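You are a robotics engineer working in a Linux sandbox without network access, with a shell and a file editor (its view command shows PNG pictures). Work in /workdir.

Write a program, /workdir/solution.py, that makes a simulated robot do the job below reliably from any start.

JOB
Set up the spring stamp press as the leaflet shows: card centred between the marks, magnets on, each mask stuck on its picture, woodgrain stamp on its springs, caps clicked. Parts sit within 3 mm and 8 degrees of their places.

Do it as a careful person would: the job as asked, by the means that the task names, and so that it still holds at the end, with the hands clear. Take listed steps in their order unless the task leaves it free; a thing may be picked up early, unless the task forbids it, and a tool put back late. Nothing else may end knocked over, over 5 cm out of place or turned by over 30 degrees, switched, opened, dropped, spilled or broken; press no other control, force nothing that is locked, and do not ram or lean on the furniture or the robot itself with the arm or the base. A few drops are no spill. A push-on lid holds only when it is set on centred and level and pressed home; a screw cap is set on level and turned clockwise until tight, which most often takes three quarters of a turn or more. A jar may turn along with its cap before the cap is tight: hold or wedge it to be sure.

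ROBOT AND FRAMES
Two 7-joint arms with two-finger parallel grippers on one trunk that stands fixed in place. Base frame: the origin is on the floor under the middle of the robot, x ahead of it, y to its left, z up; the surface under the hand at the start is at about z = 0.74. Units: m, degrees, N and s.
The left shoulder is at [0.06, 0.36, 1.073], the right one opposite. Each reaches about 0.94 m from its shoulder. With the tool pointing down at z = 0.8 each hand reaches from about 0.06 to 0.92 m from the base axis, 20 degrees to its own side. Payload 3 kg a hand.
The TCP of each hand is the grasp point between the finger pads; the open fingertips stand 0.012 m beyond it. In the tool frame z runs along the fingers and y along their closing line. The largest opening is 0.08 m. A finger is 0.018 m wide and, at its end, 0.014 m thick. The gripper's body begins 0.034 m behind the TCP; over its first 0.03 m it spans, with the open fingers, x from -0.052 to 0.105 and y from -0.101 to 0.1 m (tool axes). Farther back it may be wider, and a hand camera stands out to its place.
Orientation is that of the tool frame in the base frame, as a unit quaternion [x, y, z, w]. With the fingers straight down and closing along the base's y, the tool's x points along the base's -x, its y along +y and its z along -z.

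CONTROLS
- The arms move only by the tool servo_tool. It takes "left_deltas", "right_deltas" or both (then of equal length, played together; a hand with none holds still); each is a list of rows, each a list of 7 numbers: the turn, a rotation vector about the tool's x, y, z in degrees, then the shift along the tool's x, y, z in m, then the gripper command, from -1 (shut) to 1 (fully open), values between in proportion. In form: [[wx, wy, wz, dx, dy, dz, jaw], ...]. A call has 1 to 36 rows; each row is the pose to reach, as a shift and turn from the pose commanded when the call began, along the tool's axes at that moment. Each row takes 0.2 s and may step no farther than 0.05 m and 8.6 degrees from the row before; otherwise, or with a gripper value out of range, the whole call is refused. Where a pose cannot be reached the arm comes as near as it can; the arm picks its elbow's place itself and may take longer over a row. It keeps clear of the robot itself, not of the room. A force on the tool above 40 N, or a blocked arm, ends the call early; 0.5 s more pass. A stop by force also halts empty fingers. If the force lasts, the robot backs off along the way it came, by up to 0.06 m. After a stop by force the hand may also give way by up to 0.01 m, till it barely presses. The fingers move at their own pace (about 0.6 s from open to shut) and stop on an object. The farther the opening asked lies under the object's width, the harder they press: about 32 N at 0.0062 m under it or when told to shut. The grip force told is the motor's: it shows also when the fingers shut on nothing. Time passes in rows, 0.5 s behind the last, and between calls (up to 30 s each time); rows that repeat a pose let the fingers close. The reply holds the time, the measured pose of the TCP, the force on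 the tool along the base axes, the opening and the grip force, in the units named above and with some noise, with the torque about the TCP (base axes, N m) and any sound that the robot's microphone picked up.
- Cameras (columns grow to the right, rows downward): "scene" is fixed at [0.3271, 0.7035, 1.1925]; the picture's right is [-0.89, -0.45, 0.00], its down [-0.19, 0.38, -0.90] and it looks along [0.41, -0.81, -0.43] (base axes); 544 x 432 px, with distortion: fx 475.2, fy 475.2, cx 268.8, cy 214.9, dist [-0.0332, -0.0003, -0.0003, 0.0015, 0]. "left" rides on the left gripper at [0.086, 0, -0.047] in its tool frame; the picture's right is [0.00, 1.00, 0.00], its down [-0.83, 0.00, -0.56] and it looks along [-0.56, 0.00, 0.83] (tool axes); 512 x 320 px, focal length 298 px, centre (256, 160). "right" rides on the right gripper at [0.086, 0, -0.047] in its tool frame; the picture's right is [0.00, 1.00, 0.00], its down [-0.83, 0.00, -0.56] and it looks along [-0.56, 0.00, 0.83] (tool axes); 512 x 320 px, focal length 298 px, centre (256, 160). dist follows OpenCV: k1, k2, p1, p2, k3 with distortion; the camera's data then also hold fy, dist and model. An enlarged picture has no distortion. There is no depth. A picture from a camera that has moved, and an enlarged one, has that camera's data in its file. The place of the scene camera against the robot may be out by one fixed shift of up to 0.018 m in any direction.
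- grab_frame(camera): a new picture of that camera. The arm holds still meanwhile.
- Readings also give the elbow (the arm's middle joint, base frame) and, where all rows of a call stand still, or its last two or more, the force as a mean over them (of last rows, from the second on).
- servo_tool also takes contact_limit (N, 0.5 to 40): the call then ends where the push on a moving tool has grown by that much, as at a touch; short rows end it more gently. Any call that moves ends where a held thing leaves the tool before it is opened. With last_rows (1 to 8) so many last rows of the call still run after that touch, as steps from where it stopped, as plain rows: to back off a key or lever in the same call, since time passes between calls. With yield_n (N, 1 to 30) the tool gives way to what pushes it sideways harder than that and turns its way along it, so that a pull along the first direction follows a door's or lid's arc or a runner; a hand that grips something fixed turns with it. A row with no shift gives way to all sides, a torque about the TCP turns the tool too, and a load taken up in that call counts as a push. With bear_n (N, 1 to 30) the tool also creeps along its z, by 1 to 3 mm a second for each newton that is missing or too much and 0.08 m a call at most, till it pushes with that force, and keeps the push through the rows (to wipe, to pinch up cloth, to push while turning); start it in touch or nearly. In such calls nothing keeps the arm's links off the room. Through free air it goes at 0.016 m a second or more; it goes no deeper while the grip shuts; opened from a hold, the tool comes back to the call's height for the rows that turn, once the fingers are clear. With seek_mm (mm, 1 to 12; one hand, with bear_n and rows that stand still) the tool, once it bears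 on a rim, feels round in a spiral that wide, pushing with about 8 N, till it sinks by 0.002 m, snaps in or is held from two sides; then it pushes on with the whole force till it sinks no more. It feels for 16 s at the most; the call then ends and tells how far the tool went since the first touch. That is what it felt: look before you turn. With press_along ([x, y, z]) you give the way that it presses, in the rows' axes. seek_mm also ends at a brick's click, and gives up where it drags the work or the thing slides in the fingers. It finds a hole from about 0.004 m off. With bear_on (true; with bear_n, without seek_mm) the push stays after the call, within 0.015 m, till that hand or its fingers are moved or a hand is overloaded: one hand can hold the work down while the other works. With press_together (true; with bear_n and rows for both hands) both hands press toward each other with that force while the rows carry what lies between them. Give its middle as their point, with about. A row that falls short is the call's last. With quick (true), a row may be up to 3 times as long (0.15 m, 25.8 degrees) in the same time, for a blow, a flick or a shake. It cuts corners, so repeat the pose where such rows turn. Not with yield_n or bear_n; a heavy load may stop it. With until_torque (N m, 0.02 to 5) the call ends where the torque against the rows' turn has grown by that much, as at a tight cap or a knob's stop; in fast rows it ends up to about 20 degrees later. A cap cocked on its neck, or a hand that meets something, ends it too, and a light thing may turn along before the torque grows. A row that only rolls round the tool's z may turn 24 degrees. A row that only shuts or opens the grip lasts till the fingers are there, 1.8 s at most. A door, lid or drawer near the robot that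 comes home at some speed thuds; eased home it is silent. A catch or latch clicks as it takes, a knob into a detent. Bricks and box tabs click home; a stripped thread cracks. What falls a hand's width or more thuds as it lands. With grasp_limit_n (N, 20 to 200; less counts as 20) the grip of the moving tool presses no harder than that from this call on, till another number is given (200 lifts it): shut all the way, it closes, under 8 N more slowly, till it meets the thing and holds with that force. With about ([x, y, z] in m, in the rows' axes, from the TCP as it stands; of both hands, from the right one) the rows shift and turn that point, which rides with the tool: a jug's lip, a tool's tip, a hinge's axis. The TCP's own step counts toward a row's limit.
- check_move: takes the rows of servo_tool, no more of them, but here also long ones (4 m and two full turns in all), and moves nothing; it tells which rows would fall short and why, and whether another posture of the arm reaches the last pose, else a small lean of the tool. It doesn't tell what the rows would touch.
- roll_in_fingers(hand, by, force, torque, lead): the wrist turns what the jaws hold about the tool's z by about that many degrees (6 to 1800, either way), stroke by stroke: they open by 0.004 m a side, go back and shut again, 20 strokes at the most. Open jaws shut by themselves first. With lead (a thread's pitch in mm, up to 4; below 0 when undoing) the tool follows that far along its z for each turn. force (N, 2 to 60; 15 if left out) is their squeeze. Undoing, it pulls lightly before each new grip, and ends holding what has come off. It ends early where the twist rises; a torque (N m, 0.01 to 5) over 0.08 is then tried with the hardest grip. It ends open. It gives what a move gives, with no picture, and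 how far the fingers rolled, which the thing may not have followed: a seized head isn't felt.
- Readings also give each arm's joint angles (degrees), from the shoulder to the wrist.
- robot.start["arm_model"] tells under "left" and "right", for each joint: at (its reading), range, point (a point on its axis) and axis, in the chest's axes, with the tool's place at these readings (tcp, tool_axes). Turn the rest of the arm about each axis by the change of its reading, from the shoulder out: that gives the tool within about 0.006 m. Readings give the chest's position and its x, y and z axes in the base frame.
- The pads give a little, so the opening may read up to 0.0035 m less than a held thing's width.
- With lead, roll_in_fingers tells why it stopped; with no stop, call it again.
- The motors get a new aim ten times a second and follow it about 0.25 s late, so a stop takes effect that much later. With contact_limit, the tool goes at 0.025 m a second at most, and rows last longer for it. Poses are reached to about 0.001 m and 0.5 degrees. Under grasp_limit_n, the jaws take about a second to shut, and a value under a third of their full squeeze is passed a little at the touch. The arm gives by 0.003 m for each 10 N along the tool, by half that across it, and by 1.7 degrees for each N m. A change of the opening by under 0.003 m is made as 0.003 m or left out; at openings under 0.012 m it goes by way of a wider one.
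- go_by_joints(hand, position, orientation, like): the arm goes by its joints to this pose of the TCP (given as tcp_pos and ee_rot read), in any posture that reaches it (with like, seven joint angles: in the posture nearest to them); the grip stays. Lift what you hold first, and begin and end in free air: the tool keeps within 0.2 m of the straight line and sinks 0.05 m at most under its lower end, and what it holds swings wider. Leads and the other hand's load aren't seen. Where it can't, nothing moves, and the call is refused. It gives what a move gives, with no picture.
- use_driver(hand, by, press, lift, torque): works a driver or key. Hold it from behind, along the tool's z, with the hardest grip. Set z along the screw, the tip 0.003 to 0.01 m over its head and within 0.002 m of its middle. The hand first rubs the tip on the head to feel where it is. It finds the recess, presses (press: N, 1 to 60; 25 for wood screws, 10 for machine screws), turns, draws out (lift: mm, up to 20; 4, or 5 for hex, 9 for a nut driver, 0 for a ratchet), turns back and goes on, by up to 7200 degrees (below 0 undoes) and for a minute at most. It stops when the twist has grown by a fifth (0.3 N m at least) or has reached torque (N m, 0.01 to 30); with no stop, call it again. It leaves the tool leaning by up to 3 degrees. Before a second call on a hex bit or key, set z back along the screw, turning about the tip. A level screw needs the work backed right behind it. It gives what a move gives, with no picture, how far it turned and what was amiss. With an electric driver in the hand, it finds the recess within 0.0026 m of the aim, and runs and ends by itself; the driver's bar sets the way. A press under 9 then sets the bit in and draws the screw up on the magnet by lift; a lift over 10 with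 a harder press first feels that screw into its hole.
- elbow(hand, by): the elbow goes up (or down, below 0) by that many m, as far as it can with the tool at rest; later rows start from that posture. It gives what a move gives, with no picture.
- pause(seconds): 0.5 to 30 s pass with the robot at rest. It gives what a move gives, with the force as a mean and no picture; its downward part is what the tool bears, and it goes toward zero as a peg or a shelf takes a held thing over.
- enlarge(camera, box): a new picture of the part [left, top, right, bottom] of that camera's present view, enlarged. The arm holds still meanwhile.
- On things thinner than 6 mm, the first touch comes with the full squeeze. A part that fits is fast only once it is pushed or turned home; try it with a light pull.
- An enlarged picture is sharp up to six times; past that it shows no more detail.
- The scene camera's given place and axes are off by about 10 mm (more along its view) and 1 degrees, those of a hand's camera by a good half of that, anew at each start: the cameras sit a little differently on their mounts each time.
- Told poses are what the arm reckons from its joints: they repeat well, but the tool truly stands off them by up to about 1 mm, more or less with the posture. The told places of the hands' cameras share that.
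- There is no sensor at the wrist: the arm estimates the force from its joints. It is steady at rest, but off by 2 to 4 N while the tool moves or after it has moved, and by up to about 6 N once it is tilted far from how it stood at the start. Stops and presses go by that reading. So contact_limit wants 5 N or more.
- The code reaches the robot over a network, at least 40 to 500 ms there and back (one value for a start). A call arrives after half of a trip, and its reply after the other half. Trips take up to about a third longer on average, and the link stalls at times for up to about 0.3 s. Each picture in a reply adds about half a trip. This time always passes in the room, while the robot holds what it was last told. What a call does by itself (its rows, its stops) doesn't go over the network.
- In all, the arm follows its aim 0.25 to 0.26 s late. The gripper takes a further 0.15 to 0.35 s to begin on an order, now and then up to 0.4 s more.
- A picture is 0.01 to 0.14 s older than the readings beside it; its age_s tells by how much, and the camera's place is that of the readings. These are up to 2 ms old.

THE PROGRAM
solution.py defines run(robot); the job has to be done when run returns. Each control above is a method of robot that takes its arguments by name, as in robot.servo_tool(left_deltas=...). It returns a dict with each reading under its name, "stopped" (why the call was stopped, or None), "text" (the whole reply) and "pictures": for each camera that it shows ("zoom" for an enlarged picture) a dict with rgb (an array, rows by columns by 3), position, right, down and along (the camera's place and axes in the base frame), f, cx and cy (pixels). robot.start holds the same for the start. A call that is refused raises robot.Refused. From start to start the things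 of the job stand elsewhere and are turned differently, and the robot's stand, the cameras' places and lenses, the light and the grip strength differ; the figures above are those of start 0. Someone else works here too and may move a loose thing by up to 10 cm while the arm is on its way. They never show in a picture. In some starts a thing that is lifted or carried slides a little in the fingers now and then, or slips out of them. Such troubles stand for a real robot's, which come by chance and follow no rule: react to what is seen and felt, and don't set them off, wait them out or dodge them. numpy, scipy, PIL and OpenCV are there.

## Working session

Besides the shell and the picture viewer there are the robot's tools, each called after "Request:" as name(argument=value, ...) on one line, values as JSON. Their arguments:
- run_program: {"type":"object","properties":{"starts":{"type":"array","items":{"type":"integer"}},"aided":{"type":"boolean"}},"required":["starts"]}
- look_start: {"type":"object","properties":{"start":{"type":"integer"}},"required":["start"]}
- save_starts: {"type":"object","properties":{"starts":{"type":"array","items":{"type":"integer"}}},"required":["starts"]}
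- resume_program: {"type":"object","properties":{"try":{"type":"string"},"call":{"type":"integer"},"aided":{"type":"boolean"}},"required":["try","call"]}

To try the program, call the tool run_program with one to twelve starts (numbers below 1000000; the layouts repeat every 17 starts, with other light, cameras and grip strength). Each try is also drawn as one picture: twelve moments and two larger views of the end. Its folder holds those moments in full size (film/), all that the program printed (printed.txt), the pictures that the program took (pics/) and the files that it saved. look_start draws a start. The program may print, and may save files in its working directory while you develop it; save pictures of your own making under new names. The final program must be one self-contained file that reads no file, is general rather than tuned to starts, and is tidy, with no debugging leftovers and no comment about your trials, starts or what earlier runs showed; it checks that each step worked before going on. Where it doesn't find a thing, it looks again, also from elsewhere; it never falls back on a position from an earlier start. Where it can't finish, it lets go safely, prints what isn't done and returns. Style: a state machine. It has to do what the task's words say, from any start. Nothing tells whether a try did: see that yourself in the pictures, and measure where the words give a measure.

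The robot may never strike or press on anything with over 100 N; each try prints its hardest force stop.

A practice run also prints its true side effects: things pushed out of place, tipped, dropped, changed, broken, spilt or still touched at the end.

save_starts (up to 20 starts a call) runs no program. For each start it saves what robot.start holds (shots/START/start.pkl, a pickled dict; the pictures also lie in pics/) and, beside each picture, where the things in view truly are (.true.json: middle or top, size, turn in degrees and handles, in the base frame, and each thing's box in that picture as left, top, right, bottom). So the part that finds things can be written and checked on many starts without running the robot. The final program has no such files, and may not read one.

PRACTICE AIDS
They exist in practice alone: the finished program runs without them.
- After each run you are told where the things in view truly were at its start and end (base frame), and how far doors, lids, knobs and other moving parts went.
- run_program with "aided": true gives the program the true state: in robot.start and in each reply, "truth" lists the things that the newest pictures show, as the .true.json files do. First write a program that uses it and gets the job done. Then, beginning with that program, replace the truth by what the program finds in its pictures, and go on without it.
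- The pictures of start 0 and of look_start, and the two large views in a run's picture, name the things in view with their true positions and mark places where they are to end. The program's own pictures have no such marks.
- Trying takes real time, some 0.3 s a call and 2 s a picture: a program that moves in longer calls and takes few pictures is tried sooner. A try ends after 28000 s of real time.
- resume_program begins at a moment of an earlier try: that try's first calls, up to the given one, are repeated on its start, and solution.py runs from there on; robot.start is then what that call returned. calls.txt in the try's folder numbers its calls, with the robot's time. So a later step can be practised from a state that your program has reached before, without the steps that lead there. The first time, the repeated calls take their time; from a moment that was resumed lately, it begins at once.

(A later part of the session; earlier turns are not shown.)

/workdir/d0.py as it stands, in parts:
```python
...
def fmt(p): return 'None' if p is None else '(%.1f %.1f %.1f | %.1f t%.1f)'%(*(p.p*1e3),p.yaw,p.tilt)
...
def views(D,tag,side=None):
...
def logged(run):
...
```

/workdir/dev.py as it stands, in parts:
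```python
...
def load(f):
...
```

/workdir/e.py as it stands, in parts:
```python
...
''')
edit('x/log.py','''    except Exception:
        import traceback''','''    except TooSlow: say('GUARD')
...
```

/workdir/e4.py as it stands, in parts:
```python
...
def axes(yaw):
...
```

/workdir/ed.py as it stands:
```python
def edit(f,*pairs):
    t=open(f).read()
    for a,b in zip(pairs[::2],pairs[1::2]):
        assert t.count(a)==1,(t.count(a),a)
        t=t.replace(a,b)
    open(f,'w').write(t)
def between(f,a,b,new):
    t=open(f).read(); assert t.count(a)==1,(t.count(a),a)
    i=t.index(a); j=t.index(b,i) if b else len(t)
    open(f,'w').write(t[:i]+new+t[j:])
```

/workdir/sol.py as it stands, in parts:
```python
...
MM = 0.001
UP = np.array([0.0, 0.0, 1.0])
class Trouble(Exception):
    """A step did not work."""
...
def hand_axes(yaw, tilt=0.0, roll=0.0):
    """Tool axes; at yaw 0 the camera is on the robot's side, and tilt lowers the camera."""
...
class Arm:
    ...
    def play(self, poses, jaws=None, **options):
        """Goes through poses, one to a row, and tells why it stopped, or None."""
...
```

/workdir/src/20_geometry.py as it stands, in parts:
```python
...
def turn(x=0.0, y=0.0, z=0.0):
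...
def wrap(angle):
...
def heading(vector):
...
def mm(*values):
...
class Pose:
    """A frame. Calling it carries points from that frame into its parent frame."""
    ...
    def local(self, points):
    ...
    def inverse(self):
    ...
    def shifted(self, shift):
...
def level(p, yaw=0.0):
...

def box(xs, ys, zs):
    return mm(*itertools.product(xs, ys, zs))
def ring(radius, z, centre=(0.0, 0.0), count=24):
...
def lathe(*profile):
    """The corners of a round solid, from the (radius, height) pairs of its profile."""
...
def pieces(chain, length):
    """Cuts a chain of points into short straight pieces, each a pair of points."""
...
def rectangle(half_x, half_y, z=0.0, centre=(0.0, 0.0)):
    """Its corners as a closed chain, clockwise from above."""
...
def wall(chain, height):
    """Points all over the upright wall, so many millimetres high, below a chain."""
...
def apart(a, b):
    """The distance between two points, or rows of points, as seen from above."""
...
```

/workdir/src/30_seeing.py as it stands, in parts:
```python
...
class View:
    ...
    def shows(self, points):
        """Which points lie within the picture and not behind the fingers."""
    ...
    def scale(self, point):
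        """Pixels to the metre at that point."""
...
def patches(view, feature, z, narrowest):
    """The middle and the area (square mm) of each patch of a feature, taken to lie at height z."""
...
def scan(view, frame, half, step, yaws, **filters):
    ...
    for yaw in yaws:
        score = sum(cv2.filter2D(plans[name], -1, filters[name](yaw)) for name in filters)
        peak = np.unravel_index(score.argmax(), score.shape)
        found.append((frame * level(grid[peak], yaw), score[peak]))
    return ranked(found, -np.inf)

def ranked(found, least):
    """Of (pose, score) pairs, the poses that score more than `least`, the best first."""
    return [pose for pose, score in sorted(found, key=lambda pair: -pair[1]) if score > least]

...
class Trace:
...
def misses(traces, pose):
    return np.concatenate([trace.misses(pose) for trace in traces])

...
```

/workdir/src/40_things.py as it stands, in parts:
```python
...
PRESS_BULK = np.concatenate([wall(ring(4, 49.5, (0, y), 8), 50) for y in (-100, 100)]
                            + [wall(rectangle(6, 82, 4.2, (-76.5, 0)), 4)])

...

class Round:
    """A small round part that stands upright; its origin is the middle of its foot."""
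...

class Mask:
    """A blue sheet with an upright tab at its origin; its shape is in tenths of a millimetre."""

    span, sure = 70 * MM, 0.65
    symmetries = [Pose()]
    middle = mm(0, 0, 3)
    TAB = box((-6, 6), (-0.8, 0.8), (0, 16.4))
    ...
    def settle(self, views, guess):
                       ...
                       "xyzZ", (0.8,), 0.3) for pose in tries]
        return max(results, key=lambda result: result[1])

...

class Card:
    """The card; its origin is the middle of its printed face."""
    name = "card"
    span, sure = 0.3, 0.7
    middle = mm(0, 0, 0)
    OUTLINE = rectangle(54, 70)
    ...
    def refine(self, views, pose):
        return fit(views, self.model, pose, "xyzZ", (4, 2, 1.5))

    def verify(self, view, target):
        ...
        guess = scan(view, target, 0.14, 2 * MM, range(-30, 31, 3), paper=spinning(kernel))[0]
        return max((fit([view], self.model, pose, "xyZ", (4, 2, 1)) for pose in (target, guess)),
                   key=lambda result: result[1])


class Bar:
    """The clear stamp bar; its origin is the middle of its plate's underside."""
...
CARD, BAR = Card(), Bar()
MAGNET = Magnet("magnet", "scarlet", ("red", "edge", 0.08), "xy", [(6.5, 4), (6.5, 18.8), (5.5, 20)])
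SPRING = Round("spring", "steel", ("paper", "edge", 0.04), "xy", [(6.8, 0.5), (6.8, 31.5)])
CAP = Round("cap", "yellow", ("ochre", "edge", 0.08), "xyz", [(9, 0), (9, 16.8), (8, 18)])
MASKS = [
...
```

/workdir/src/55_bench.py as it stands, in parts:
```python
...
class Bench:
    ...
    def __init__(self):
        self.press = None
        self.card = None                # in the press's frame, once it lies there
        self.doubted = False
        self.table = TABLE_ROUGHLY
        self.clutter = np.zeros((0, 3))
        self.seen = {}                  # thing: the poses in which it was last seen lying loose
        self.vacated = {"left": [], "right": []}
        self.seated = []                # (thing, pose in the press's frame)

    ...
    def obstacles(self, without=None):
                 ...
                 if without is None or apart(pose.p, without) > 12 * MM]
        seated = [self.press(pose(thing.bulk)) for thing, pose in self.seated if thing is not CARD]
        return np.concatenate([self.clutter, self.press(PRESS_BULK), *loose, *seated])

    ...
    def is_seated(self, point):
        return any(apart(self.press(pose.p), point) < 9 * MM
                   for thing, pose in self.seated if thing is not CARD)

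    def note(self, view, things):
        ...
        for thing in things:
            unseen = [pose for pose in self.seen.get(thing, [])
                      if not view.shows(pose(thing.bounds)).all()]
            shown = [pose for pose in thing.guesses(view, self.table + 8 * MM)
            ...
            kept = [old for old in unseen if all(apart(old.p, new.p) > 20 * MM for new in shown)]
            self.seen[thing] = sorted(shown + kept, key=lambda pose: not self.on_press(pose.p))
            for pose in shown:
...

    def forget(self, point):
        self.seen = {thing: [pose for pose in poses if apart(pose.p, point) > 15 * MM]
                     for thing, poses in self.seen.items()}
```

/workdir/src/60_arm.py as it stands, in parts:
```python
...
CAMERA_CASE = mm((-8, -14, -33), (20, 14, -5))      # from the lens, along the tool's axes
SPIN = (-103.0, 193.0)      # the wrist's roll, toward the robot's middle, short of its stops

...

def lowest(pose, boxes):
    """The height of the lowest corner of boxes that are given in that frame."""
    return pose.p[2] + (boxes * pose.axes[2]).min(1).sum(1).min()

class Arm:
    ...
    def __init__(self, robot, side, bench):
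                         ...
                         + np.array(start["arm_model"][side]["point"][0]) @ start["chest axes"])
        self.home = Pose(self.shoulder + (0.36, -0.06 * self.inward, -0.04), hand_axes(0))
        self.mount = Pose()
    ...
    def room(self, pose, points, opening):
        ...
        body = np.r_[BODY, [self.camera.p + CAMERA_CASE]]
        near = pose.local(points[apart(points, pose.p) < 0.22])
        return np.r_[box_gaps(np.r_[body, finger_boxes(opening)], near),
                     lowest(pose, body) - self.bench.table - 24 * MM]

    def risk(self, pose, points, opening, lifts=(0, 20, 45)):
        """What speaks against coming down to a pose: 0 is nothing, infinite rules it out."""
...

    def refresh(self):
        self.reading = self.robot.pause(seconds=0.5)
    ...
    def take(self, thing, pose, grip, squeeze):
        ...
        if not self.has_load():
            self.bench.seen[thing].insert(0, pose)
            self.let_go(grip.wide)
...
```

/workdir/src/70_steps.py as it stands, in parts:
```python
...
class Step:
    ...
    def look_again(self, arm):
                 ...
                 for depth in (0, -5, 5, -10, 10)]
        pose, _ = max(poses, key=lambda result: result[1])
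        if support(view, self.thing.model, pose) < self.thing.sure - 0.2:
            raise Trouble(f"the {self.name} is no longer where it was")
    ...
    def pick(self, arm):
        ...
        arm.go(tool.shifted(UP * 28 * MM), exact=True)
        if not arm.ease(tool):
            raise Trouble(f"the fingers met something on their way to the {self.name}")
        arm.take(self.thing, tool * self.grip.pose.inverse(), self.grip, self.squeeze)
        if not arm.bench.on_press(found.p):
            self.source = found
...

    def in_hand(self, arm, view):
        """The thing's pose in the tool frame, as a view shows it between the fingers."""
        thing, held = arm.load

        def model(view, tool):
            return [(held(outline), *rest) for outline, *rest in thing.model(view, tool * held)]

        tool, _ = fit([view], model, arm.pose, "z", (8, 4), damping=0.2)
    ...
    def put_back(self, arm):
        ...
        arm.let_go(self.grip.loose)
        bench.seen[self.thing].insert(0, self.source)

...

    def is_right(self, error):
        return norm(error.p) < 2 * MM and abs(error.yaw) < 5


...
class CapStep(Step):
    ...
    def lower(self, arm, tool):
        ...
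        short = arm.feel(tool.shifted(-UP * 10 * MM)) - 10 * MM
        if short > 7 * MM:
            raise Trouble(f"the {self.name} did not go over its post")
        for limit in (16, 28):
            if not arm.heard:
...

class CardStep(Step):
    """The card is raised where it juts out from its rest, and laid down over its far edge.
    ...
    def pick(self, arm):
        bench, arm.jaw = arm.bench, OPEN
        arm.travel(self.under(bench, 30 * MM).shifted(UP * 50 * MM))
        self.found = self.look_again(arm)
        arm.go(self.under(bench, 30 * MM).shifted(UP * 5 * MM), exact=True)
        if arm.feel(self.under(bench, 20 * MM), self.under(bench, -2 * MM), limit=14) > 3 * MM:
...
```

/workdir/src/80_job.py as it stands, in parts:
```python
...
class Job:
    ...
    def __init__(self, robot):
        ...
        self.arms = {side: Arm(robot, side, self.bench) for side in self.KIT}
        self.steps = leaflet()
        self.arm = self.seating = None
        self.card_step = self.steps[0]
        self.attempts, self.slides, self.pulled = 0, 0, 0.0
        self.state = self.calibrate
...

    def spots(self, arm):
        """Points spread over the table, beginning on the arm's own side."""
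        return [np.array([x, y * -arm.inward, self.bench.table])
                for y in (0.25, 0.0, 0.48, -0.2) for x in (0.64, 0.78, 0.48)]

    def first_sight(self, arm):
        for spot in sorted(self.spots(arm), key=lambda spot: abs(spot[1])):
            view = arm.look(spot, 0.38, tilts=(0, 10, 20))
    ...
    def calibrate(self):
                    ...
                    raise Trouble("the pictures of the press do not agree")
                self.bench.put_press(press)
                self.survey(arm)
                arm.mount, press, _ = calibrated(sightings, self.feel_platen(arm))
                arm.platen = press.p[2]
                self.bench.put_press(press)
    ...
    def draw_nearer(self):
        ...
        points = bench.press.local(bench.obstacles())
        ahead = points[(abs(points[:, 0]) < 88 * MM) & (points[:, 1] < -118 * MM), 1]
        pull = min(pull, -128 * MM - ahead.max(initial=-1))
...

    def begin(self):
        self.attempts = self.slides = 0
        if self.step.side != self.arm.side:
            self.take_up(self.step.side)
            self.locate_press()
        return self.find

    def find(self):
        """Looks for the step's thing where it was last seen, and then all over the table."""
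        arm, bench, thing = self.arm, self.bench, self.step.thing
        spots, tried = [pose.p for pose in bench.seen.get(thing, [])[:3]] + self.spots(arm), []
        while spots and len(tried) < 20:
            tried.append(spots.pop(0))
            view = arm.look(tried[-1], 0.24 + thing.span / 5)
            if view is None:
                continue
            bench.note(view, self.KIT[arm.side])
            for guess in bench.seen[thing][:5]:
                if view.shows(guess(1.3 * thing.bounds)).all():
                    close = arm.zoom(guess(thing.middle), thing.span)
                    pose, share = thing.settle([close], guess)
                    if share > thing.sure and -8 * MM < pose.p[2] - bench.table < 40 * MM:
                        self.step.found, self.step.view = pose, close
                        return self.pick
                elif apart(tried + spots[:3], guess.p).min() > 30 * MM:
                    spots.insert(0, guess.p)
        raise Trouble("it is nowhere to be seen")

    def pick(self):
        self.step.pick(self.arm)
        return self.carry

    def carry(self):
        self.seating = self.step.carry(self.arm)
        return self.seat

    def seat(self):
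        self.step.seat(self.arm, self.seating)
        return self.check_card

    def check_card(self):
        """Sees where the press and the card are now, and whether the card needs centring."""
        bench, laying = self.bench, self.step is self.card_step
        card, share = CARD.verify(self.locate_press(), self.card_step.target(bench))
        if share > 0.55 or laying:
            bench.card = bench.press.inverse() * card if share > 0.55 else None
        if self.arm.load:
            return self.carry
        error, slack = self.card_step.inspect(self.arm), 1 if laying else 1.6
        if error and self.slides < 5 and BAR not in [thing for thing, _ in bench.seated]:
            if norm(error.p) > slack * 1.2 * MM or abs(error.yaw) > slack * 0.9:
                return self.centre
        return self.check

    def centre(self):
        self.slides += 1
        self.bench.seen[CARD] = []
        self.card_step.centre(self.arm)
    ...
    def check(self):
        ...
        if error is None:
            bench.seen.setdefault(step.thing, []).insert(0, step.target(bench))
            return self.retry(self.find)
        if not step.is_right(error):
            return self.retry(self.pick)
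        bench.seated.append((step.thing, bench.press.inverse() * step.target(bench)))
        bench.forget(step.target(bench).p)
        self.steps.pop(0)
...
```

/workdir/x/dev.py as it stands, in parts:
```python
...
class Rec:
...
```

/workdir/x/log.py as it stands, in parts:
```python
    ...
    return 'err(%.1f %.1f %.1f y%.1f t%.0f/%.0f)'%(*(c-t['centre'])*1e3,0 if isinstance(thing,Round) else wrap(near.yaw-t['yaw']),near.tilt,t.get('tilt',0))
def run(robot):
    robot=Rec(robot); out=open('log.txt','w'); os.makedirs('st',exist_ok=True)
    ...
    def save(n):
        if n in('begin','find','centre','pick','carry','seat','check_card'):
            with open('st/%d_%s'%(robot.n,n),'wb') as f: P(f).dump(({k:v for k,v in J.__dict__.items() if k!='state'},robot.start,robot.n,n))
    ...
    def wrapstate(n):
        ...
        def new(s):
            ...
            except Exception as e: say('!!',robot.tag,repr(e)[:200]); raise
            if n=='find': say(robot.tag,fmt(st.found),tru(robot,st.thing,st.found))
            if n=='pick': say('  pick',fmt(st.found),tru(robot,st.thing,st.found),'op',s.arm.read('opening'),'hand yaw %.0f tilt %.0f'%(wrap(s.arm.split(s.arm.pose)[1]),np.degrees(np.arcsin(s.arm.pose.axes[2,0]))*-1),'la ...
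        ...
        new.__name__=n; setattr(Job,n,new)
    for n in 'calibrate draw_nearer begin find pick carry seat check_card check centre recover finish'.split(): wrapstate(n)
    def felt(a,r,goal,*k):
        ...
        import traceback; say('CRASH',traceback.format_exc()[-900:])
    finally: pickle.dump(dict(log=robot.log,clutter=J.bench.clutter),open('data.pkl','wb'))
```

View /workdir/v/a.png

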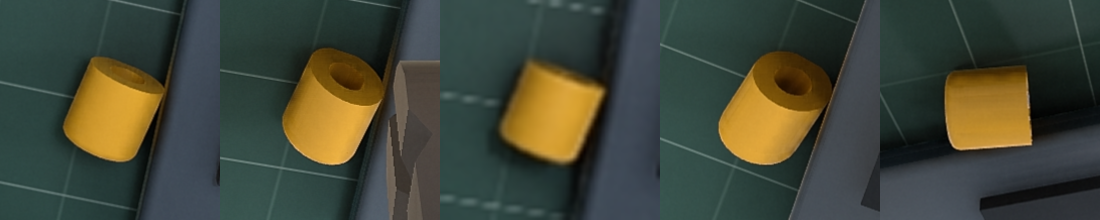

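```bash
cd /workdir; cat > p2.py <<'P'
from ed import *
# ---- things
between('src/40_things.py','class Round:','class Mask:','''class Thing:
    """A part of the kit.

    `span` is how much a close picture of it takes in, `sure` the share of its edges that make
    a finding, and `blur` how far (mm) they may seem to lie from their places.
    """

    span, sure, blur = 70 * MM, 0.7, 0.7
    symmetries = [Pose()]

    def held_model(self, view, pose):
        """The edges that tell how it sits between the fingers."""
        return self.model(view, pose)

    def is_shown(self, view, pose):
        return view.shows(pose(np.array(list(itertools.product(*self.bounds.T))))).sum() >= 6


class Round(Thing):
    """A small round part; its origin is the middle of its foot."""

    symmetries = [level((0, 0, 0), yaw) for yaw in range(0, 360, 15)]

    def __init__(self, name, cue, edges, profile):
        self.name, self.cue, self.edges = name, cue, edges
        self.solid = lathe(*profile)
        self.radius, self.height = np.max(profile, axis=0)
        self.middle = mm(0, 0, self.height / 2)
        self.bulk = wall(ring(self.radius, self.height, count=12), self.height)
        self.bounds = mm((-10, -10, 0), (10, 10, self.height))

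    def model(self, view, pose):
        return [(silhouette(view, pose, self.solid, 4 * MM), *self.edges)]

    def stances(self, view, middle, reaches, within):
        """Fits of it about a point: standing, and lying every way round."""
        centred = Pose(-self.middle)
        yield fit([view], self.model, level(middle) * centred, "xy", reaches, within)
        for yaw in range(0, 360, 45):
            lying = Pose(middle, turn(z=yaw) @ turn(y=90)) * centred
            pose, share = fit([view], self.model, lying, "yzX", (6, *reaches), within)
            yield pose, share - 0.05

    def guesses(self, view, ground):
        found = []
        for point, area in patches(view, self.cue, ground + self.middle[2], 0.9 * self.radius):
            if 0.4 < area / (2 * self.radius * self.height) < 1.8:
                fits = self.stances(view, point, (5, 3, 2), 1)
                standing = next(fits)
                found.append(standing if standing[1] > 0.6 else max(fits, key=score))
        return ranked(found, 0.6)

    def settle(self, views, guess):
        fits = self.stances(views[0], guess(self.middle), (5, 3), 0.7)
        best = sorted(fits, key=score)[-3:]
        return max((self.refine(views, pose) for pose, _ in best),
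                   key=lambda result: result[1] - 0.05 * is_fallen(result[0]))

    def refine(self, views, pose):
        return fit(views, self.model, pose, "xyzXY" if is_fallen(pose) else "xyz", (3, 2, 1.5))

    def verify(self, view, target):
        return fit([view], self.model, target, "xy", (4, 3, 2, 1.5))


class Spring(Round):
    def held_model(self, view, pose):
        """Too little of it shows between the fingers; its post will centre it."""
        return []


class Magnet(Round):
    """The foot of its knob is of no use for measuring: it is mirrored in the disc below."""

    DISC = pieces(ring(9.2, 5), 3 * MM)

    def model(self, view, pose):
        knob = silhouette(view, pose, self.solid, 3 * MM)
        disc = self.DISC[~hidden(view, pose, self.DISC, self.solid, MM)]
        return [(knob[knob[..., 2].min(1) > 7 * MM], *self.edges), (disc, "colour", "change")]

    def held_model(self, view, pose):
        """The near rim of the disc, where the red of the knob's mirror image ends."""
        facing = level((0, 0, 0), heading(pose.local(view.pose.p)))
        return [(facing(pieces(ring(9, 5)[[2, 1, 0, -2, -3]], 0.7 * MM)), *self.edges)]


class Cap(Round):
    FLIP = Pose(mm(0, 0, 18), turn(y=180))

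    def refine(self, views, pose):
        """Also tells its ends apart: the foot is the one with the bore."""
        pose, share = super().refine(views, pose)
        sights = [pose.local(view.pose.p) - self.middle for view in views]
        best = np.argmax([abs(sight[2]) / norm(sight) for sight in sights])
        facing = pose if sights[best][2] > 0 else pose * self.FLIP
        bore, face = (views[best].plan("dark", facing, ring(radius, 18)[:, None]).mean()
                      for radius in (2.5, 6))
        return facing * self.FLIP if bore - face > 0.08 else facing, share

    def verify(self, view, target):
        return fit([view], self.model, target, "xyz", (4, 3, 2, 1.5))


''')
edit('src/40_things.py','class Mask:','class Mask(Thing):','''    span, sure = 70 * MM, 0.65
    symmetries = [Pose()]
''','''    sure = 0.65
''','class Card:','class Card(Thing):','    span, sure = 0.3, 0.7\n','    span, blur = 0.3, 1.3\n','class Bar:','class Bar(Thing):',
'        return max(results, key=lambda result: result[1])','        return max(results, key=score)',
'''        return max((fit([view], self.model, pose, "xyZ", (4, 2, 1)) for pose in (target, guess)),
                   key=lambda result: result[1])''','''        return max((fit([view], self.model, pose, "xyZ", (4, 2, 1.5), self.blur)
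                    for pose in (target, guess)), key=score)''',
'''        return fit(views, self.model, pose, "xyzZ", (4, 2, 1.5))''','''        return fit(views, self.model, pose, "xyzZ", (4, 2, 1.5), self.blur)''',
'''0.08), "xy", [(6.5''','''0.08), [(6.5''','''SPRING = Round("spring", "steel", ("paper", "edge", 0.04), "xy",''','''SPRING = Spring("spring", "steel", ("paper", "edge", 0.04),''',
'''CAP = Round("cap", "yellow", ("ochre", "edge", 0.08), "xyz",''','''CAP = Cap("cap", "yellow", ("ochre", "edge", 0.08),''',
'''                            + [wall(rectangle(6, 82, 4.2, (-76.5, 0)), 4)])''','''                            + [wall(rectangle(6, 82, 4.2, (-76.5, 0)), 4),
                               wall(rectangle(85, 118, -6), 8)])''')
edit('src/20_geometry.py','def box(xs','''def is_fallen(pose):
    return pose.tilt > 45


def box(xs''')
edit('src/30_seeing.py','def ranked(found','''def score(finding):
    return finding[1]


def ranked(found''','''    return [pose for pose, score in sorted(found, key=lambda pair: -pair[1]) if score > least]''',
'''    return [pose for pose, worth in sorted(found, key=score, reverse=True) if worth > least]''',
'''        score = sum(cv2.filter2D''','''        answer = sum(cv2.filter2D''','''np.unravel_index(score.argmax(), score.shape)''','''np.unravel_index(answer.argmax(), answer.shape)''',
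'''yaw), score[peak]))''','''yaw), answer[peak]))''',
'''    return np.concatenate([trace.misses(pose) for trace in traces])''','''    return np.concatenate([[], *(trace.misses(pose) for trace in traces)])''')
# ---- bench
edit('src/55_bench.py','''        self.press = None
''','''        self.press = None
        self.middle = np.array([0.66, 0.0])     # of the kit: where the press stood at first
''','''        self.seen = {} ''','''        self.bumps = np.zeros((0, 3))   # where the fingertips met something unseen
        self.seen = {} ''','''        self.seated = []                # (thing, pose in the press's frame)''','''        self.seated = {}                # step: its thing's pose in the press's frame''',
'''        seated = [self.press(pose(thing.bulk)) for thing, pose in self.seated if thing is not CARD]
        return np.concatenate([self.clutter, self.press(PRESS_BULK), *loose, *seated])''',
'''        seated = [self.press(pose(step.thing.bulk)) for step, pose in self.seated.items()]
        return np.concatenate([self.clutter, self.bumps, self.press(PRESS_BULK), *loose, *seated])''',
'''        return any(apart(self.press(pose.p), point) < 9 * MM
                   for thing, pose in self.seated if thing is not CARD)''','''        return any(apart(self.press(pose.p), point) < 9 * MM for pose in self.seated.values())''',
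'''            unseen = [pose for pose in self.seen.get(thing, [])
                      if not view.shows(pose(thing.bounds)).all()]''','''            unseen = [pose for pose in self.seen.get(thing, []) if not thing.is_shown(view, pose)]''',
'''            self.seen[thing] = sorted(shown + kept, key=lambda pose: not self.on_press(pose.p))''',
'''            self.seen[thing] = sorted(shown + kept, key=lambda pose: (not self.on_press(pose.p),
                                                                      is_fallen(pose)))''',
'''    def forget(self, point):
''','''    def expect(self, thing, pose):
        self.seen.setdefault(thing, []).insert(0, pose)

    def forget(self, point):
''')
# ---- arm
edit('src/60_arm.py','''(0.36, -0.06 * self.inward, -0.04)''','''(0.36, 0, -0.04)''',
'''def lowest(pose, boxes):
    """The height of the lowest corner of boxes that are given in that frame."""
    return pose.p[2] + (boxes * pose.axes[2]).min(1).sum(1).min()''','''def lowest(pose, boxes, up=UP):
    """The height of the lowest corner of boxes that are given in that frame."""
    return pose.p @ up + (boxes * (up @ pose.axes)).min(1).sum(1).min()''',
'''        near = pose.local(points[apart(points, pose.p) < 0.22])
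        return np.r_[box_gaps(np.r_[body, finger_boxes(opening)], near),
                     lowest(pose, body) - self.bench.table - 24 * MM]''','''        near = pose.local(points[apart(points, pose.p) < 0.22])
        inward = np.array([0, self.inward, 0])
        return np.r_[box_gaps(np.r_[body, finger_boxes(opening)], near),
                     lowest(pose, body) - self.bench.table - 24 * MM,
                     lowest(pose, body, inward) - self.inward * self.bench.middle[1] + SIDE_ROOM]''',
'''SPIN = (''','''SIDE_ROOM = 0.56            # from the middle of the kit; there may be a wall beyond
SPIN = (''','''            self.bench.seen[thing].insert(0, pose)''','''            self.bench.expect(thing, pose)''',
'''    def refresh(self):''','''    def note_bump(self):
        reach = self.read("opening") / 2 + 7 * MM
        tips = self.pose([(0, side * reach, FINGERTIP) for side in (-1, 1)])
        self.bench.bumps = np.r_[self.bench.bumps, tips]

    def refresh(self):''')
# ---- steps
edit('src/70_steps.py','''        pose, _ = max(poses, key=lambda result: result[1])
        if support(view, self.thing.model, pose) < self.thing.sure - 0.2:''','''        pose, _ = max(poses, key=score)
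        if support(view, self.thing.model, pose, self.thing.blur) < self.thing.sure - 0.2:''',
'''        if not arm.ease(tool):
            raise Trouble(f"the fingers met''','''        if not arm.ease(tool):
            arm.note_bump()
            raise Trouble(f"the fingers met''',
'''        arm.take(self.thing, tool * self.grip.pose.inverse(), self.grip, self.squeeze)
        if not arm.bench.on_press(found.p):''','''        arm.take(self.thing, tool * self.grip.pose.inverse(), self.grip, self.squeeze)
        if not arm.bench.on_press(found.p):''',
'''            return [(held(outline), *rest) for outline, *rest in thing.model(view, tool * held)]''',
'''            return [(held(outline), *rest)
                    for outline, *rest in thing.held_model(view, tool * held)]''',
'''        bench.seen[self.thing].insert(0, self.source)''','''        bench.expect(self.thing, self.source)''',
'''    def in_hand(self, arm, view):
        """Too little of the spring shows between the fingers, and its post will centre it."""
        return arm.load[1]

''','',
'''        if short > 7 * MM:
            raise Trouble(f"the {self.name} did not go over its post")
        for limit''','''        if short > 8 * MM:
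            raise Trouble(f"the {self.name} did not go over its post")
        for limit''',
'''        bench, arm.jaw = arm.bench, OPEN
''','''        bench, arm.jaw = arm.bench, OPEN
        if bench.on_press(self.found.p) or self.found.p[2] < bench.table + 15 * MM:
            raise Trouble("the card lies flat, with no room for a finger below it")
''',
'''class CardStep(Step):''','''class Righting(Step):
    """One move toward standing a fallen part up, on the bare table in front of the kit.

    It is first laid there with its top toward the robot. Taken with the hand leaning as far as it
    can one way, and set down with it leaning the other way, it then drops onto its foot.
    """

    TIPS = 2.5              # mm over the ground
    LEANS = 32, -47

    def __init__(self, step):
        super().__init__(step.name, step.thing, mm(0, 0, 0))
        self.found, self.view, self.putting = step.found, step.view, None

    def plan(self, arm):
        thing, bench = self.thing, arm.bench
        points, middle = bench.obstacles(without=self.found.p), self.found(thing.middle)
        spot = max((np.r_[bench.middle + (-0.23, -y * arm.inward), bench.table]
                    for y in (0.16, 0.1, 0.22, 0.04)),
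                   key=lambda spot: min(apart(points, spot).min(), 0.11))
        facing, lying = arm.azimuth(spot), self.found.tilt < 135
        yaw = heading(-self.found.axes[:, 2]) if lying else facing
        ground = level(middle - UP * (thing.radius if lying else thing.height / 2) * MM, yaw)
        waist = Pose(mm(3 - thing.height / 2 if thing is MAGNET else -2, 0, 0) * lying)
        if apart(middle, spot) < 70 * MM and abs(wrap(yaw - facing)) < 40:
            grip, end = (Grip(self.TIPS, 0, lean, 2 * thing.radius, 16) for lean in self.LEANS)
            tool, self.putting = ground * waist * grip.pose, level(spot, facing) * end.pose
        else:
            plans = []
            for turned, tilt in itertools.product((90, 270, 0, 180), range(-20, 21, 10)):
                endwise = lying and turned % 180
                grip = Grip(self.TIPS, turned, tilt, thing.height if endwise else 2 * thing.radius, 14)
                for side in (0, -4, 4) if endwise else (0,):
                    held = (Pose(mm(0, side, 0)) if endwise else waist) * grip.pose
                    ways = ground * held, level(spot, facing) * held
                    cost = sum(arm.risk(way, points, grip.wide) for way in ways) + (not endwise)
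                    plans.append(((grip, *ways), -cost - grip.cost - abs(side) / 4))
            if not ranked(plans, -RULED_OUT):
                return None
            grip, tool, self.putting = ranked(plans, -RULED_OUT)[0]
        grip.pose = self.found.inverse() * tool
        return grip, tool

    def carry(self, arm):
        arm.travel(self.putting.shifted(UP * 45 * MM))
        return self.putting

    def seat(self, arm, tool):
        arm.go(tool.shifted(UP * 16 * MM))
        arm.feel(tool.shifted(-UP * 6 * MM), limit=5, step=MM)
        arm.bench.expect(self.thing, arm.pose * arm.load[1])
        arm.let_go(self.grip.wide)


class CardStep(Step):''')
# ---- job
between('src/80_job.py','    def spots(self, arm):','    def first_sight','''    def spots(self, arm):
        """Points spread over the table, beginning on the arm's own side."""
        return [np.r_[self.bench.middle + (x, -y * arm.inward), self.bench.table]
                for y in (0.22, 0.0, 0.42, -0.2) for x in (0, 0.14, -0.18)]

''')
edit('src/80_job.py','sorted(self.spots(arm), key=lambda spot: abs(spot[1]))','sorted(self.spots(arm), key=lambda spot: apart(spot, self.bench.middle))',
'''                self.bench.put_press(press)
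                self.survey(arm)''','''                self.bench.put_press(press)
                if side == "right":
                    self.bench.middle = press.p[:2]
                self.survey(arm)''','(points[:, 1] < -118 * MM)','(points[:, 1] < -119 * MM)',
'''        self.steps = leaflet()
''','''        self.steps, self.audited = leaflet(), False
''')
between('src/80_job.py','    def begin(self):','    def pick(self):','''    def begin(self):
        self.attempts = self.slides = self.rightings = 0
        if self.step.thing is BAR and not self.audited:
            return self.audit
        if self.step.side != self.arm.side:
            self.take_up(self.step.side)
            self.locate_press()
        return self.find

    def audit(self):
        """Looks all the parts on the press over once more, before the bar covers them."""
        self.audited, bench = True, self.bench
        for step in reversed(list(bench.seated)):
            error = step.inspect(self.arm)
            if error is None or not step.is_right(error, 1.3):
                del bench.seated[step]
                bench.expect(step.thing, step.target(bench))
                self.steps.insert(0, step)
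        return self.begin

    def examine(self, guess):
        """Looks closely at what may be the step's thing, and tells whether it is."""
        arm, step, thing = self.arm, self.step, self.step.thing
        view = arm.zoom(guess(thing.middle), thing.span)
        pose, share = thing.settle([view], guess)
        if share > thing.sure and -8 * MM < pose(thing.middle)[2] - self.bench.table < 75 * MM:
            step.found, step.view = pose, view
            return True
        return False

    def find(self):
        """Looks for the step's thing where it was last seen, and then all over the table."""
        arm, bench, thing = self.arm, self.bench, self.step.thing
        spots, tried = [pose.p for pose in bench.seen.get(thing, [])[:3]] + self.spots(arm), []
        yaw = (0, 45, -45)[self.attempts // 2 % 3]
        while spots and len(tried) < 20:
            tried.append(spots.pop(0))
            view = arm.look(tried[-1], 0.23 + thing.span / 3, yaws=(yaw, yaw - 30, yaw + 30, 60))
            if view is None:
                continue
            bench.note(view, self.KIT[arm.side])
            for guess in bench.seen[thing][:5]:
                if thing.is_shown(view, guess):
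                    if self.examine(guess):
                        return self.stand_up if is_fallen(self.step.found) else self.pick
                elif apart(tried + spots[:3], guess.p).min() > 30 * MM:
                    spots.insert(0, guess.p)
        raise Trouble("it is nowhere to be seen")

    def stand_up(self):
        """Looks at a fallen part from its end, and brings it one move nearer to standing."""
        arm, move = self.arm, Righting(self.step)
        self.rightings += 1
        if self.rightings > 8:
            raise Trouble("it will not stand up")
        along = arm.inward * (heading(move.found.axes[:, 2]) - arm.azimuth(move.found.p))
        if arm.visit(move.found.p, 0.2, yaws=(along, along + 180), tilts=(5, 15)):
            move.found = move.look_again(arm)
        if not is_fallen(move.found):
            self.step.found = move.found
            return self.pick
        move.pick(arm)
        move.seat(arm, move.carry(arm))
        return self.find

''')
between('src/80_job.py','''        bench, laying = self.bench''','    def centre(self)','''        bench, laying = self.bench, self.step is self.card_step
        card, share = CARD.verify(self.locate_press(), self.card_step.target(bench))
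        if share > 0.55 and apart(card.p, bench.press.p) < 35 * MM:
            bench.card = bench.press.inverse() * card
        elif laying:
            bench.card = None
        if self.arm.load:
            return self.carry
        error, slack = self.card_step.inspect(self.arm), 1 if laying else 1.6
        if error and self.slides < 5 and all(step.thing is not BAR for step in bench.seated):
            if norm(error.p) > slack * 1.2 * MM or abs(error.yaw) > slack * 0.9:
                return self.centre
        return self.check

''')
edit('src/80_job.py','''            bench.seen.setdefault(step.thing, []).insert(0, step.target(bench))
''','''            if step.grip or step is self.card_step:
                bench.expect(step.thing, step.target(bench))
''','''        bench.seated.append((step.thing, bench.press.inverse() * step.target(bench)))
''','''        if step is not self.card_step:
            bench.seated[step] = bench.press.inverse() * step.target(bench)
''','self.attempts, self.slides, self.pulled = 0, 0, 0.0','self.attempts = self.slides = self.rightings = self.pulled = 0')
edit('src/70_steps.py','''    def is_right(self, error):
        return norm(error.p) < 2 * MM and abs(error.yaw) < 5
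''','''    def is_right(self, error, slack=1.0):
        return norm(error.p) < slack * 2 * MM and abs(error.yaw) < slack * 5
''')
P
python3 p2.py && ./build && cat > t25.py <<'P'
from d0 import *
V=logged('039_start9'); c=np.array([.750,-.207,.749])
for v in V:
    if v.tag.endswith('near cap') and v.shows(c[None])[0] and v.scale(c)>1200:
        t=time.time(); g=[p for p in CAP.guesses(v,.748) if apart(p.p,c)<.03]; t=time.time()-t
        r=CAP.settle([v],g[0] if g else level(c-CAP.middle)); print(v.tag[:8],int(v.scale(c)),len(g),'%.2f'%t,r[0](CAP.middle),r[0].axes[:,2].round(2),'%.2f'%r[1])
for s in (0,5,9):
    V=logged('039_start%d'%s)
    for v in V:
        if v.tag.startswith('carry') and 'magnet' in v.tag:
            class A: pose=v.tool; load=(MAGNET,v.load)
            print(s,fmt(v.load.inverse()*Step.in_hand(None,A,v)),end=' ')
    print()
    for T in (MAGNET,SPRING,CAP):
        for v in [v for v in V if v.tag.startswith('find') and v.tag.endswith(T.name)][:4]:
            t=time.time(); g=T.guesses(v,.748); t=time.time()-t
            if v.f>400 and g: p,sh=T.settle([v],g[0]); print('  ',T.name,'tilt %.0f %.2f'%(p.tilt,sh),end=';')
            elif v.f<400: print('  ',T.name,[round(p.tilt) for p in g],'%.1fs'%t,end=';')
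    print()
P
python3 t25.py
```

```text
find:nea 4395 1 0.04 [ 0.7479 -0.2069  0.7533] [-0.98  0.17 -0.07] 0.91
find:nea 4392 1 0.03 [ 0.7465 -0.2076  0.7522] [ 0.98 -0.18  0.08] 0.97
find:nea 1255 1 0.16 [ 0.7474 -0.2104  0.7636] [-0.99  0.14 -0.03] 0.91
find:nea 4432 1 0.01 [ 0.7452 -0.2053  0.7527] [ 0.99 -0.16  0.03] 0.97
pick:nea 4357 1 0.28 [ 0.7496 -0.2086  0.7503] [ 0.99 -0.17  0.02] 0.97
find:nea 4435 1 0.02 [ 0.7455 -0.2054  0.7524] [ 0.99 -0.16  0.02] 0.97
pick:nea 4375 1 0.03 [ 0.7498 -0.2085  0.7503] [-0.99  0.16 -0.02] 1.00
0 (0.3 0.0 -1.2 | 0.0 t0.0) 0 (0.2 -0.0 -0.6 | -0.0 t0.0) 0 (0.0 -0.2 -0.1 | -0.0 t0.0) 
   magnet [0, 0] 0.0s;   magnet tilt 0 0.97;   magnet [0] 0.0s;   magnet tilt 0 0.97;   spring [0, 0] 0.1s;   spring tilt 0 0.72;   spring [0] 0.1s;   spring tilt 0 0.72;   cap [0, 0] 0.0s;   cap tilt 0 0.91;   cap [0] 0.0s;   cap tilt 0 0.91;
5 (0.0 -0.0 -0.3 | -0.0 t0.0) 5 (-0.0 -0.0 -0.5 | -0.0 t0.0) 
   magnet [0, 0] 0.0s;   magnet tilt 0 1.00;   magnet [0] 0.0s;   magnet tilt 0 0.97;   spring [0, 0] 0.2s;   spring tilt 0 0.80;   spring [0, 90] 0.1s;
9 (-0.0 0.1 -0.9 | 0.0 t0.0) 9 (-0.0 0.0 0.1 | -0.0 t0.0) 9 (-0.0 0.0 -0.5 | 0.0 t0.0) 
   magnet [0, 0] 0.0s;   magnet tilt 0 1.00;   magnet [0] 0.0s;   magnet tilt 0 0.94;   spring [0] 0.2s;   spring tilt 0 0.91;   spring tilt 0 0.82;   spring [0] 0.0s;   cap [0, 0] 0.0s;   cap tilt 39 0.91;   cap [90] 0.3s;   cap tilt 93 1.00;
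```

```bash
cd /workdir; cat > p3.py <<'P'
from ed import *
edit('src/40_things.py','''"xyzXY" if is_fallen(pose) else "xyz"''','''"xyzX" if 45 < pose.tilt < 135 else "xyz"''',
'result[1] - 0.05 * is_fallen(result[0]))','result[1] - 0.1 * is_fallen(result[0]))','bore - face > 0.08','bore - face > 0.15',
'''class Spring(Round):
''','''class Spring(Round):
    sure = 0.6

''')
edit('x/log.py',"'calibrate draw_nearer begin find","'stand_up audit calibrate draw_nearer begin find",
"if n in('begin','find',","if n in('stand_up','begin','find',",
"            if n=='find': say(","""            if n=='stand_up': say('STAND',fmt(st.found),st.found.axes[:,2].round(2),robot.now(TN[st.thing.name])[:150],'->',r.__name__)
            if n=='audit': say('AUDIT',[x.name for x in s.steps[:-3]])
            if n=='find': say(""",
"    finally: pickle","""    finally:
        say('END real %.0f'%(time.time()-T0),[s.name for s in J.steps],final(robot)); pickle""",
"def run(robot):","""def final(robot):
    T=lambda n:[level(t['centre'],t['yaw']) for t in robot.T(n)]
    if not T('stamp press') or not T('card panel'): return ''
    P,C=T('stamp press')[0],T('card panel')[0]; e=P.inverse()*C; o='card %.1f/%.0f'%(apart(e.p,(0,0,0))*1e3,e.yaw)
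    for m in MASKS:
        for q in T(m.name): e=C.inverse()*q; o+=' %.1f/%.0f'%(apart(e.p,m.place)*1e3,e.yaw) if apart(e.p,m.place)<.1 else ''
    return o+' mag '+' '.join('%.1f'%(1e3*min(apart(C.local(q.p),mm(42*k,-55*k,0)) for k in (1,-1))) for q in T('magnet'))
def run(robot):""")
P
python3 p3.py; cat > S <<'P'
#!/bin/sh
cd /workdir; ./L $1 | grep -E "^==|!!|STOP|CRASH|Error|File|GUARD|HEARD|-> pick|-> find|STAND|AUDIT \[.\w|END|DROP|SLOW" | grep -v "check None None" | sed 's/ (the readings.*//; s/; the commanded.*//; s/ card (.*) ->/ ->/; s/Trouble//; s/stopped in //' | grep -v "!!.*was stopped" | cut -c1-${2:-150}
P
chmod +x S; cat > x/drop.py <<'P'
# forced drops, once for each kind in DROPS
DROPS=globals().get('DROPS',['magnet','spring','cap']); _carry=Step.carry
def _dropping(s,arm):
    if s.thing.name in DROPS and not getattr(s,'layover',None):
        DROPS.remove(s.thing.name); rng=np.random.default_rng(); b=arm.bench; k=rng.uniform(.15,.8)
        p=arm.pose.p*(1-k)+s.target(b).p*k; p[2]=b.table+rng.uniform(.085,.11)
        arm.travel(Pose(p,hand_axes(arm.azimuth(p)+rng.uniform(-30,30),rng.choice([20,28]) if isinstance(s.thing,Round) else 5)))
        d=turn(z=rng.uniform(0,360))@mm(12,0,0); arm.load=None; arm.play([arm.pose.shifted(d*i) for i in range(1,5)],[0,.05,.05,.05])
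        open('log.txt','a').write(''); raise Trouble('DROP at %s'%p.round(3))
    return _carry(s,arm)
Step.carry=_dropping
P
cat > x/g.py <<'P'
GUARD=1500
P
./build x/dev.py x/log.py x/nomask.py x/drop.py x/g.py
```

```text
(no output)
```

Request:
run_program(starts=[2,3,5,8], aided=true)

```text
start 2: the program ran to its end; ended at 4 s after 2 calls; force stops 0; side effects: none; picture: runs/040_start2/film.png
truly, at the start (base frame, m): spring stamp press middle [0.705, -0.005, 0.773], turned -92.0 degrees; stamped card panel middle [0.591, 0.162, 0.764], turned -98.0 degrees; blue maple mask middle [0.826, 0.15, 0.756], turned -106.0 degrees; blue birch mask middle [0.823, 0.246, 0.756], turned -61.0 degrees; blue beech mask middle [0.821, 0.198, 0.756], turned -76.0 degrees; blue large acorn mask middle [0.767, 0.222, 0.756], turned -101.0 degrees; blue small acorn mask middle [0.769, 0.162, 0.756], turned -76.0 degrees; woodgrain stamp bar middle [0.548, -0.281, 0.759], turned 4.0 degrees; coil spring middle [0.817, -0.294, 0.764], turned -82.0 degrees; red knob magnet middle [0.708, -0.31, 0.758], turned -82.0 degrees; coil spring middle [0.837, -0.35, 0.764], turned 156.0 degrees; red knob magnet middle [0.716, -0.364, 0.758], turned -82.0 degrees; yellow post cap middle [0.744, -0.304, 0.757], turned -159.0 degrees; yellow post cap middle [0.771, -0.355, 0.757], turned -82.0 degrees; peg board middle [0.767, -0.329, 0.75], turned -82.0 degrees; stamp rest middle [0.71, -0.18, 0.75], turned -90.0 degrees
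truly, at the end (base frame, m): spring stamp press middle [0.705, -0.005, 0.773], turned -92.0 degrees; stamped card panel middle [0.591, 0.162, 0.764], turned -98.0 degrees; blue maple mask middle [0.826, 0.15, 0.756], turned -106.0 degrees; blue birch mask middle [0.823, 0.246, 0.756], turned -61.0 degrees; blue beech mask middle [0.821, 0.198, 0.756], turned -76.0 degrees; blue large acorn mask middle [0.767, 0.222, 0.756], turned -101.0 degrees; blue small acorn mask middle [0.769, 0.162, 0.756], turned -76.0 degrees; woodgrain stamp bar middle [0.548, -0.281, 0.759], turned 4.0 degrees; coil spring middle [0.817, -0.294, 0.764], turned -82.0 degrees; red knob magnet middle [0.708, -0.31, 0.758], turned -82.0 degrees; coil spring middle [0.837, -0.35, 0.764], turned 156.0 degrees; red knob magnet middle [0.716, -0.364, 0.758], turned -82.0 degrees; yellow post cap middle [0.744, -0.304, 0.757], turned -159.0 degrees; yellow post cap middle [0.771, -0.355, 0.757], turned -82.0 degrees; acorn cut-out middle [0.635, 0.418, 0.769], turned -90.0 degrees; acorn cut-out middle [0.705, 0.342, 0.769], turned -90.0 degrees

start 3: the program ran to its end; ended at 5 s after 2 calls; force stops 0; side effects: none; picture: runs/040_start3/film.png
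truly, at the start (base frame, m): spring stamp press middle [0.66, 0.022, 0.773], turned -96.0 degrees; stamped card panel middle [0.583, 0.214, 0.764], turned -67.0 degrees; blue maple mask middle [0.823, 0.18, 0.756], turned -115.0 degrees; blue birch mask middle [0.834, 0.275, 0.756], turned -70.0 degrees; blue beech mask middle [0.824, 0.228, 0.756], turned -85.0 degrees; blue large acorn mask middle [0.774, 0.26, 0.756], turned -110.0 degrees; blue small acorn mask middle [0.768, 0.2, 0.756], turned -85.0 degrees; woodgrain stamp bar middle [0.697, -0.134, 0.776], turned -91.0 degrees; coil spring middle [0.793, -0.284, 0.764], turned -95.0 degrees; red knob magnet middle [0.719, -0.221, 0.758], turned -123.0 degrees; coil spring middle [0.782, -0.327, 0.764], turned -123.0 degrees; red knob magnet middle [0.69, -0.267, 0.758], turned -123.0 degrees; yellow post cap middle [0.765, -0.252, 0.757], turned -123.0 degrees; yellow post cap middle [0.717, -0.295, 0.757], turned -122.0 degrees; stamp rest middle [0.697, -0.134, 0.75], turned -91.0 degrees; peg board middle [0.751, -0.274, 0.75], turned -123.0 degrees
truly, at the end (base frame, m): spring stamp press middle [0.66, 0.022, 0.773], turned -96.0 degrees; stamped card panel middle [0.583, 0.214, 0.764], turned -67.0 degrees; blue maple mask middle [0.823, 0.18, 0.756], turned -115.0 degrees; blue birch mask middle [0.834, 0.275, 0.756], turned -70.0 degrees; blue beech mask middle [0.824, 0.228, 0.756], turned -85.0 degrees; blue large acorn mask middle [0.774, 0.26, 0.756], turned -110.0 degrees; blue small acorn mask middle [0.768, 0.2, 0.756], turned -85.0 degrees; woodgrain stamp bar middle [0.697, -0.134, 0.776], turned -91.0 degrees; coil spring middle [0.793, -0.284, 0.764], turned -95.0 degrees; red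 knob magnet middle [0.719, -0.221, 0.758], turned -123.0 degrees; coil spring middle [0.782, -0.327, 0.764], turned -123.0 degrees; red knob magnet middle [0.69, -0.267, 0.758], turned -123.0 degrees; yellow post cap middle [0.765, -0.252, 0.757], turned -123.0 degrees; yellow post cap middle [0.717, -0.295, 0.757], turned -122.0 degrees; acorn cut-out middle [0.635, 0.468, 0.769], turned -90.0 degrees; acorn cut-out middle [0.705, 0.392, 0.769], turned -90.0 degrees

start 5: the program ran to its end; ended at 3 s after 2 calls; force stops 0; side effects: none; picture: runs/040_start5/film.png
truly, at the start (base frame, m): spring stamp press middle [0.666, 0.047, 0.773], turned -88.0 degrees; stamped card panel middle [0.62, 0.276, 0.764], turned -84.0 degrees; blue maple mask middle [0.804, 0.21, 0.756], turned -100.0 degrees; blue birch mask middle [0.792, 0.305, 0.756], turned -55.0 degrees; blue beech mask middle [0.794, 0.257, 0.756], turned -70.0 degrees; blue large acorn mask middle [0.738, 0.276, 0.756], turned -95.0 degrees; blue small acorn mask middle [0.746, 0.216, 0.756], turned -70.0 degrees; woodgrain stamp bar middle [0.692, -0.121, 0.776], turned -82.0 degrees; coil spring middle [0.728, -0.284, 0.764], turned -121.0 degrees; red knob magnet middle [0.634, -0.227, 0.758], turned -121.0 degrees; coil spring middle [0.7, -0.331, 0.764], turned -121.0 degrees; red knob magnet middle [0.606, -0.274, 0.758], turned -121.0 degrees; yellow post cap middle [0.681, -0.256, 0.757], turned -121.0 degrees; yellow post cap middle [0.648, -0.317, 0.757], turned -19.0 degrees; acorn cut-out middle [0.655, 0.392, 0.769], turned -90.0 degrees; acorn cut-out middle [0.585, 0.468, 0.769], turned -90.0 degrees
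truly, at the end (base frame, m): spring stamp press middle [0.666, 0.047, 0.773], turned -88.0 degrees; stamped card panel middle [0.62, 0.276, 0.764], turned -84.0 degrees; blue maple mask middle [0.804, 0.21, 0.756], turned -100.0 degrees; blue birch mask middle [0.792, 0.305, 0.756], turned -55.0 degrees; blue beech mask middle [0.794, 0.257, 0.756], turned -70.0 degrees; blue large acorn mask middle [0.738, 0.276, 0.756], turned -95.0 degrees; blue small acorn mask middle [0.746, 0.216, 0.756], turned -70.0 degrees; woodgrain stamp bar middle [0.692, -0.121, 0.776], turned -82.0 degrees; coil spring middle [0.728, -0.284, 0.764], turned -121.0 degrees; red knob magnet middle [0.634, -0.227, 0.758], turned -121.0 degrees; coil spring middle [0.7, -0.331, 0.764], turned -121.0 degrees; red knob magnet middle [0.606, -0.274, 0.758], turned -121.0 degrees; yellow post cap middle [0.681, -0.256, 0.757], turned -121.0 degrees; yellow post cap middle [0.648, -0.317, 0.757], turned -19.0 degrees; acorn cut-out middle [0.585, 0.468, 0.769], turned -90.0 degrees; acorn cut-out middle [0.655, 0.392, 0.769], turned -90.0 degrees

start 8: the program ran to its end; ended at 4 s after 2 calls; force stops 0; side effects: none; picture: runs/040_start8/film.png
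truly, at the start (base frame, m): spring stamp press middle [0.753, 0.024, 0.773], turned -91.0 degrees; stamped card panel middle [0.668, 0.23, 0.764], turned -98.0 degrees; blue maple mask middle [0.827, 0.202, 0.756], turned -116.0 degrees; blue birch mask middle [0.842, 0.313, 0.755], turned -99.0 degrees; blue beech mask middle [0.83, 0.25, 0.756], turned -86.0 degrees; blue large acorn mask middle [0.781, 0.284, 0.756], turned -111.0 degrees; blue small acorn mask middle [0.773, 0.224, 0.756], turned -86.0 degrees; woodgrain stamp bar middle [0.738, -0.132, 0.776], turned -83.0 degrees; coil spring middle [0.808, -0.251, 0.764], turned -65.0 degrees; red knob magnet middle [0.708, -0.297, 0.758], turned -65.0 degrees; coil spring middle [0.841, -0.311, 0.764], turned 79.0 degrees; red knob magnet middle [0.73, -0.346, 0.758], turned -65.0 degrees; yellow post cap middle [0.758, -0.274, 0.757], turned -65.0 degrees; yellow post cap middle [0.78, -0.323, 0.757], turned -65.0 degrees; acorn cut-out middle [0.705, 0.392, 0.769], turned -90.0 degrees; green beech leaf cut-out middle [0.775, 0.392, 0.787], turned -90.0 degrees
truly, at the end (base frame, m): spring stamp press middle [0.753, 0.024, 0.773], turned -91.0 degrees; stamped card panel middle [0.668, 0.23, 0.764], turned -98.0 degrees; blue maple mask middle [0.827, 0.202, 0.756], turned -116.0 degrees; blue birch mask middle [0.842, 0.313, 0.755], turned -99.0 degrees; blue beech mask middle [0.83, 0.25, 0.756], turned -86.0 degrees; blue large acorn mask middle [0.781, 0.284, 0.756], turned -111.0 degrees; blue small acorn mask middle [0.773, 0.224, 0.756], turned -86.0 degrees; woodgrain stamp bar middle [0.738, -0.132, 0.776], turned -83.0 degrees; coil spring middle [0.808, -0.251, 0.764], turned -65.0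 degrees; red knob magnet middle [0.708, -0.297, 0.758], turned -65.0 degrees; coil spring middle [0.841, -0.311, 0.764], turned 79.0 degrees; red knob magnet middle [0.73, -0.346, 0.758], turned -65.0 degrees; yellow post cap middle [0.758, -0.274, 0.757], turned -65.0 degrees; yellow post cap middle [0.78, -0.323, 0.757], turned -65.0 degrees; acorn cut-out middle [0.635, 0.468, 0.769], turned -90.0 degrees; acorn cut-out middle [0.705, 0.392, 0.769], turned -90.0 degrees
```

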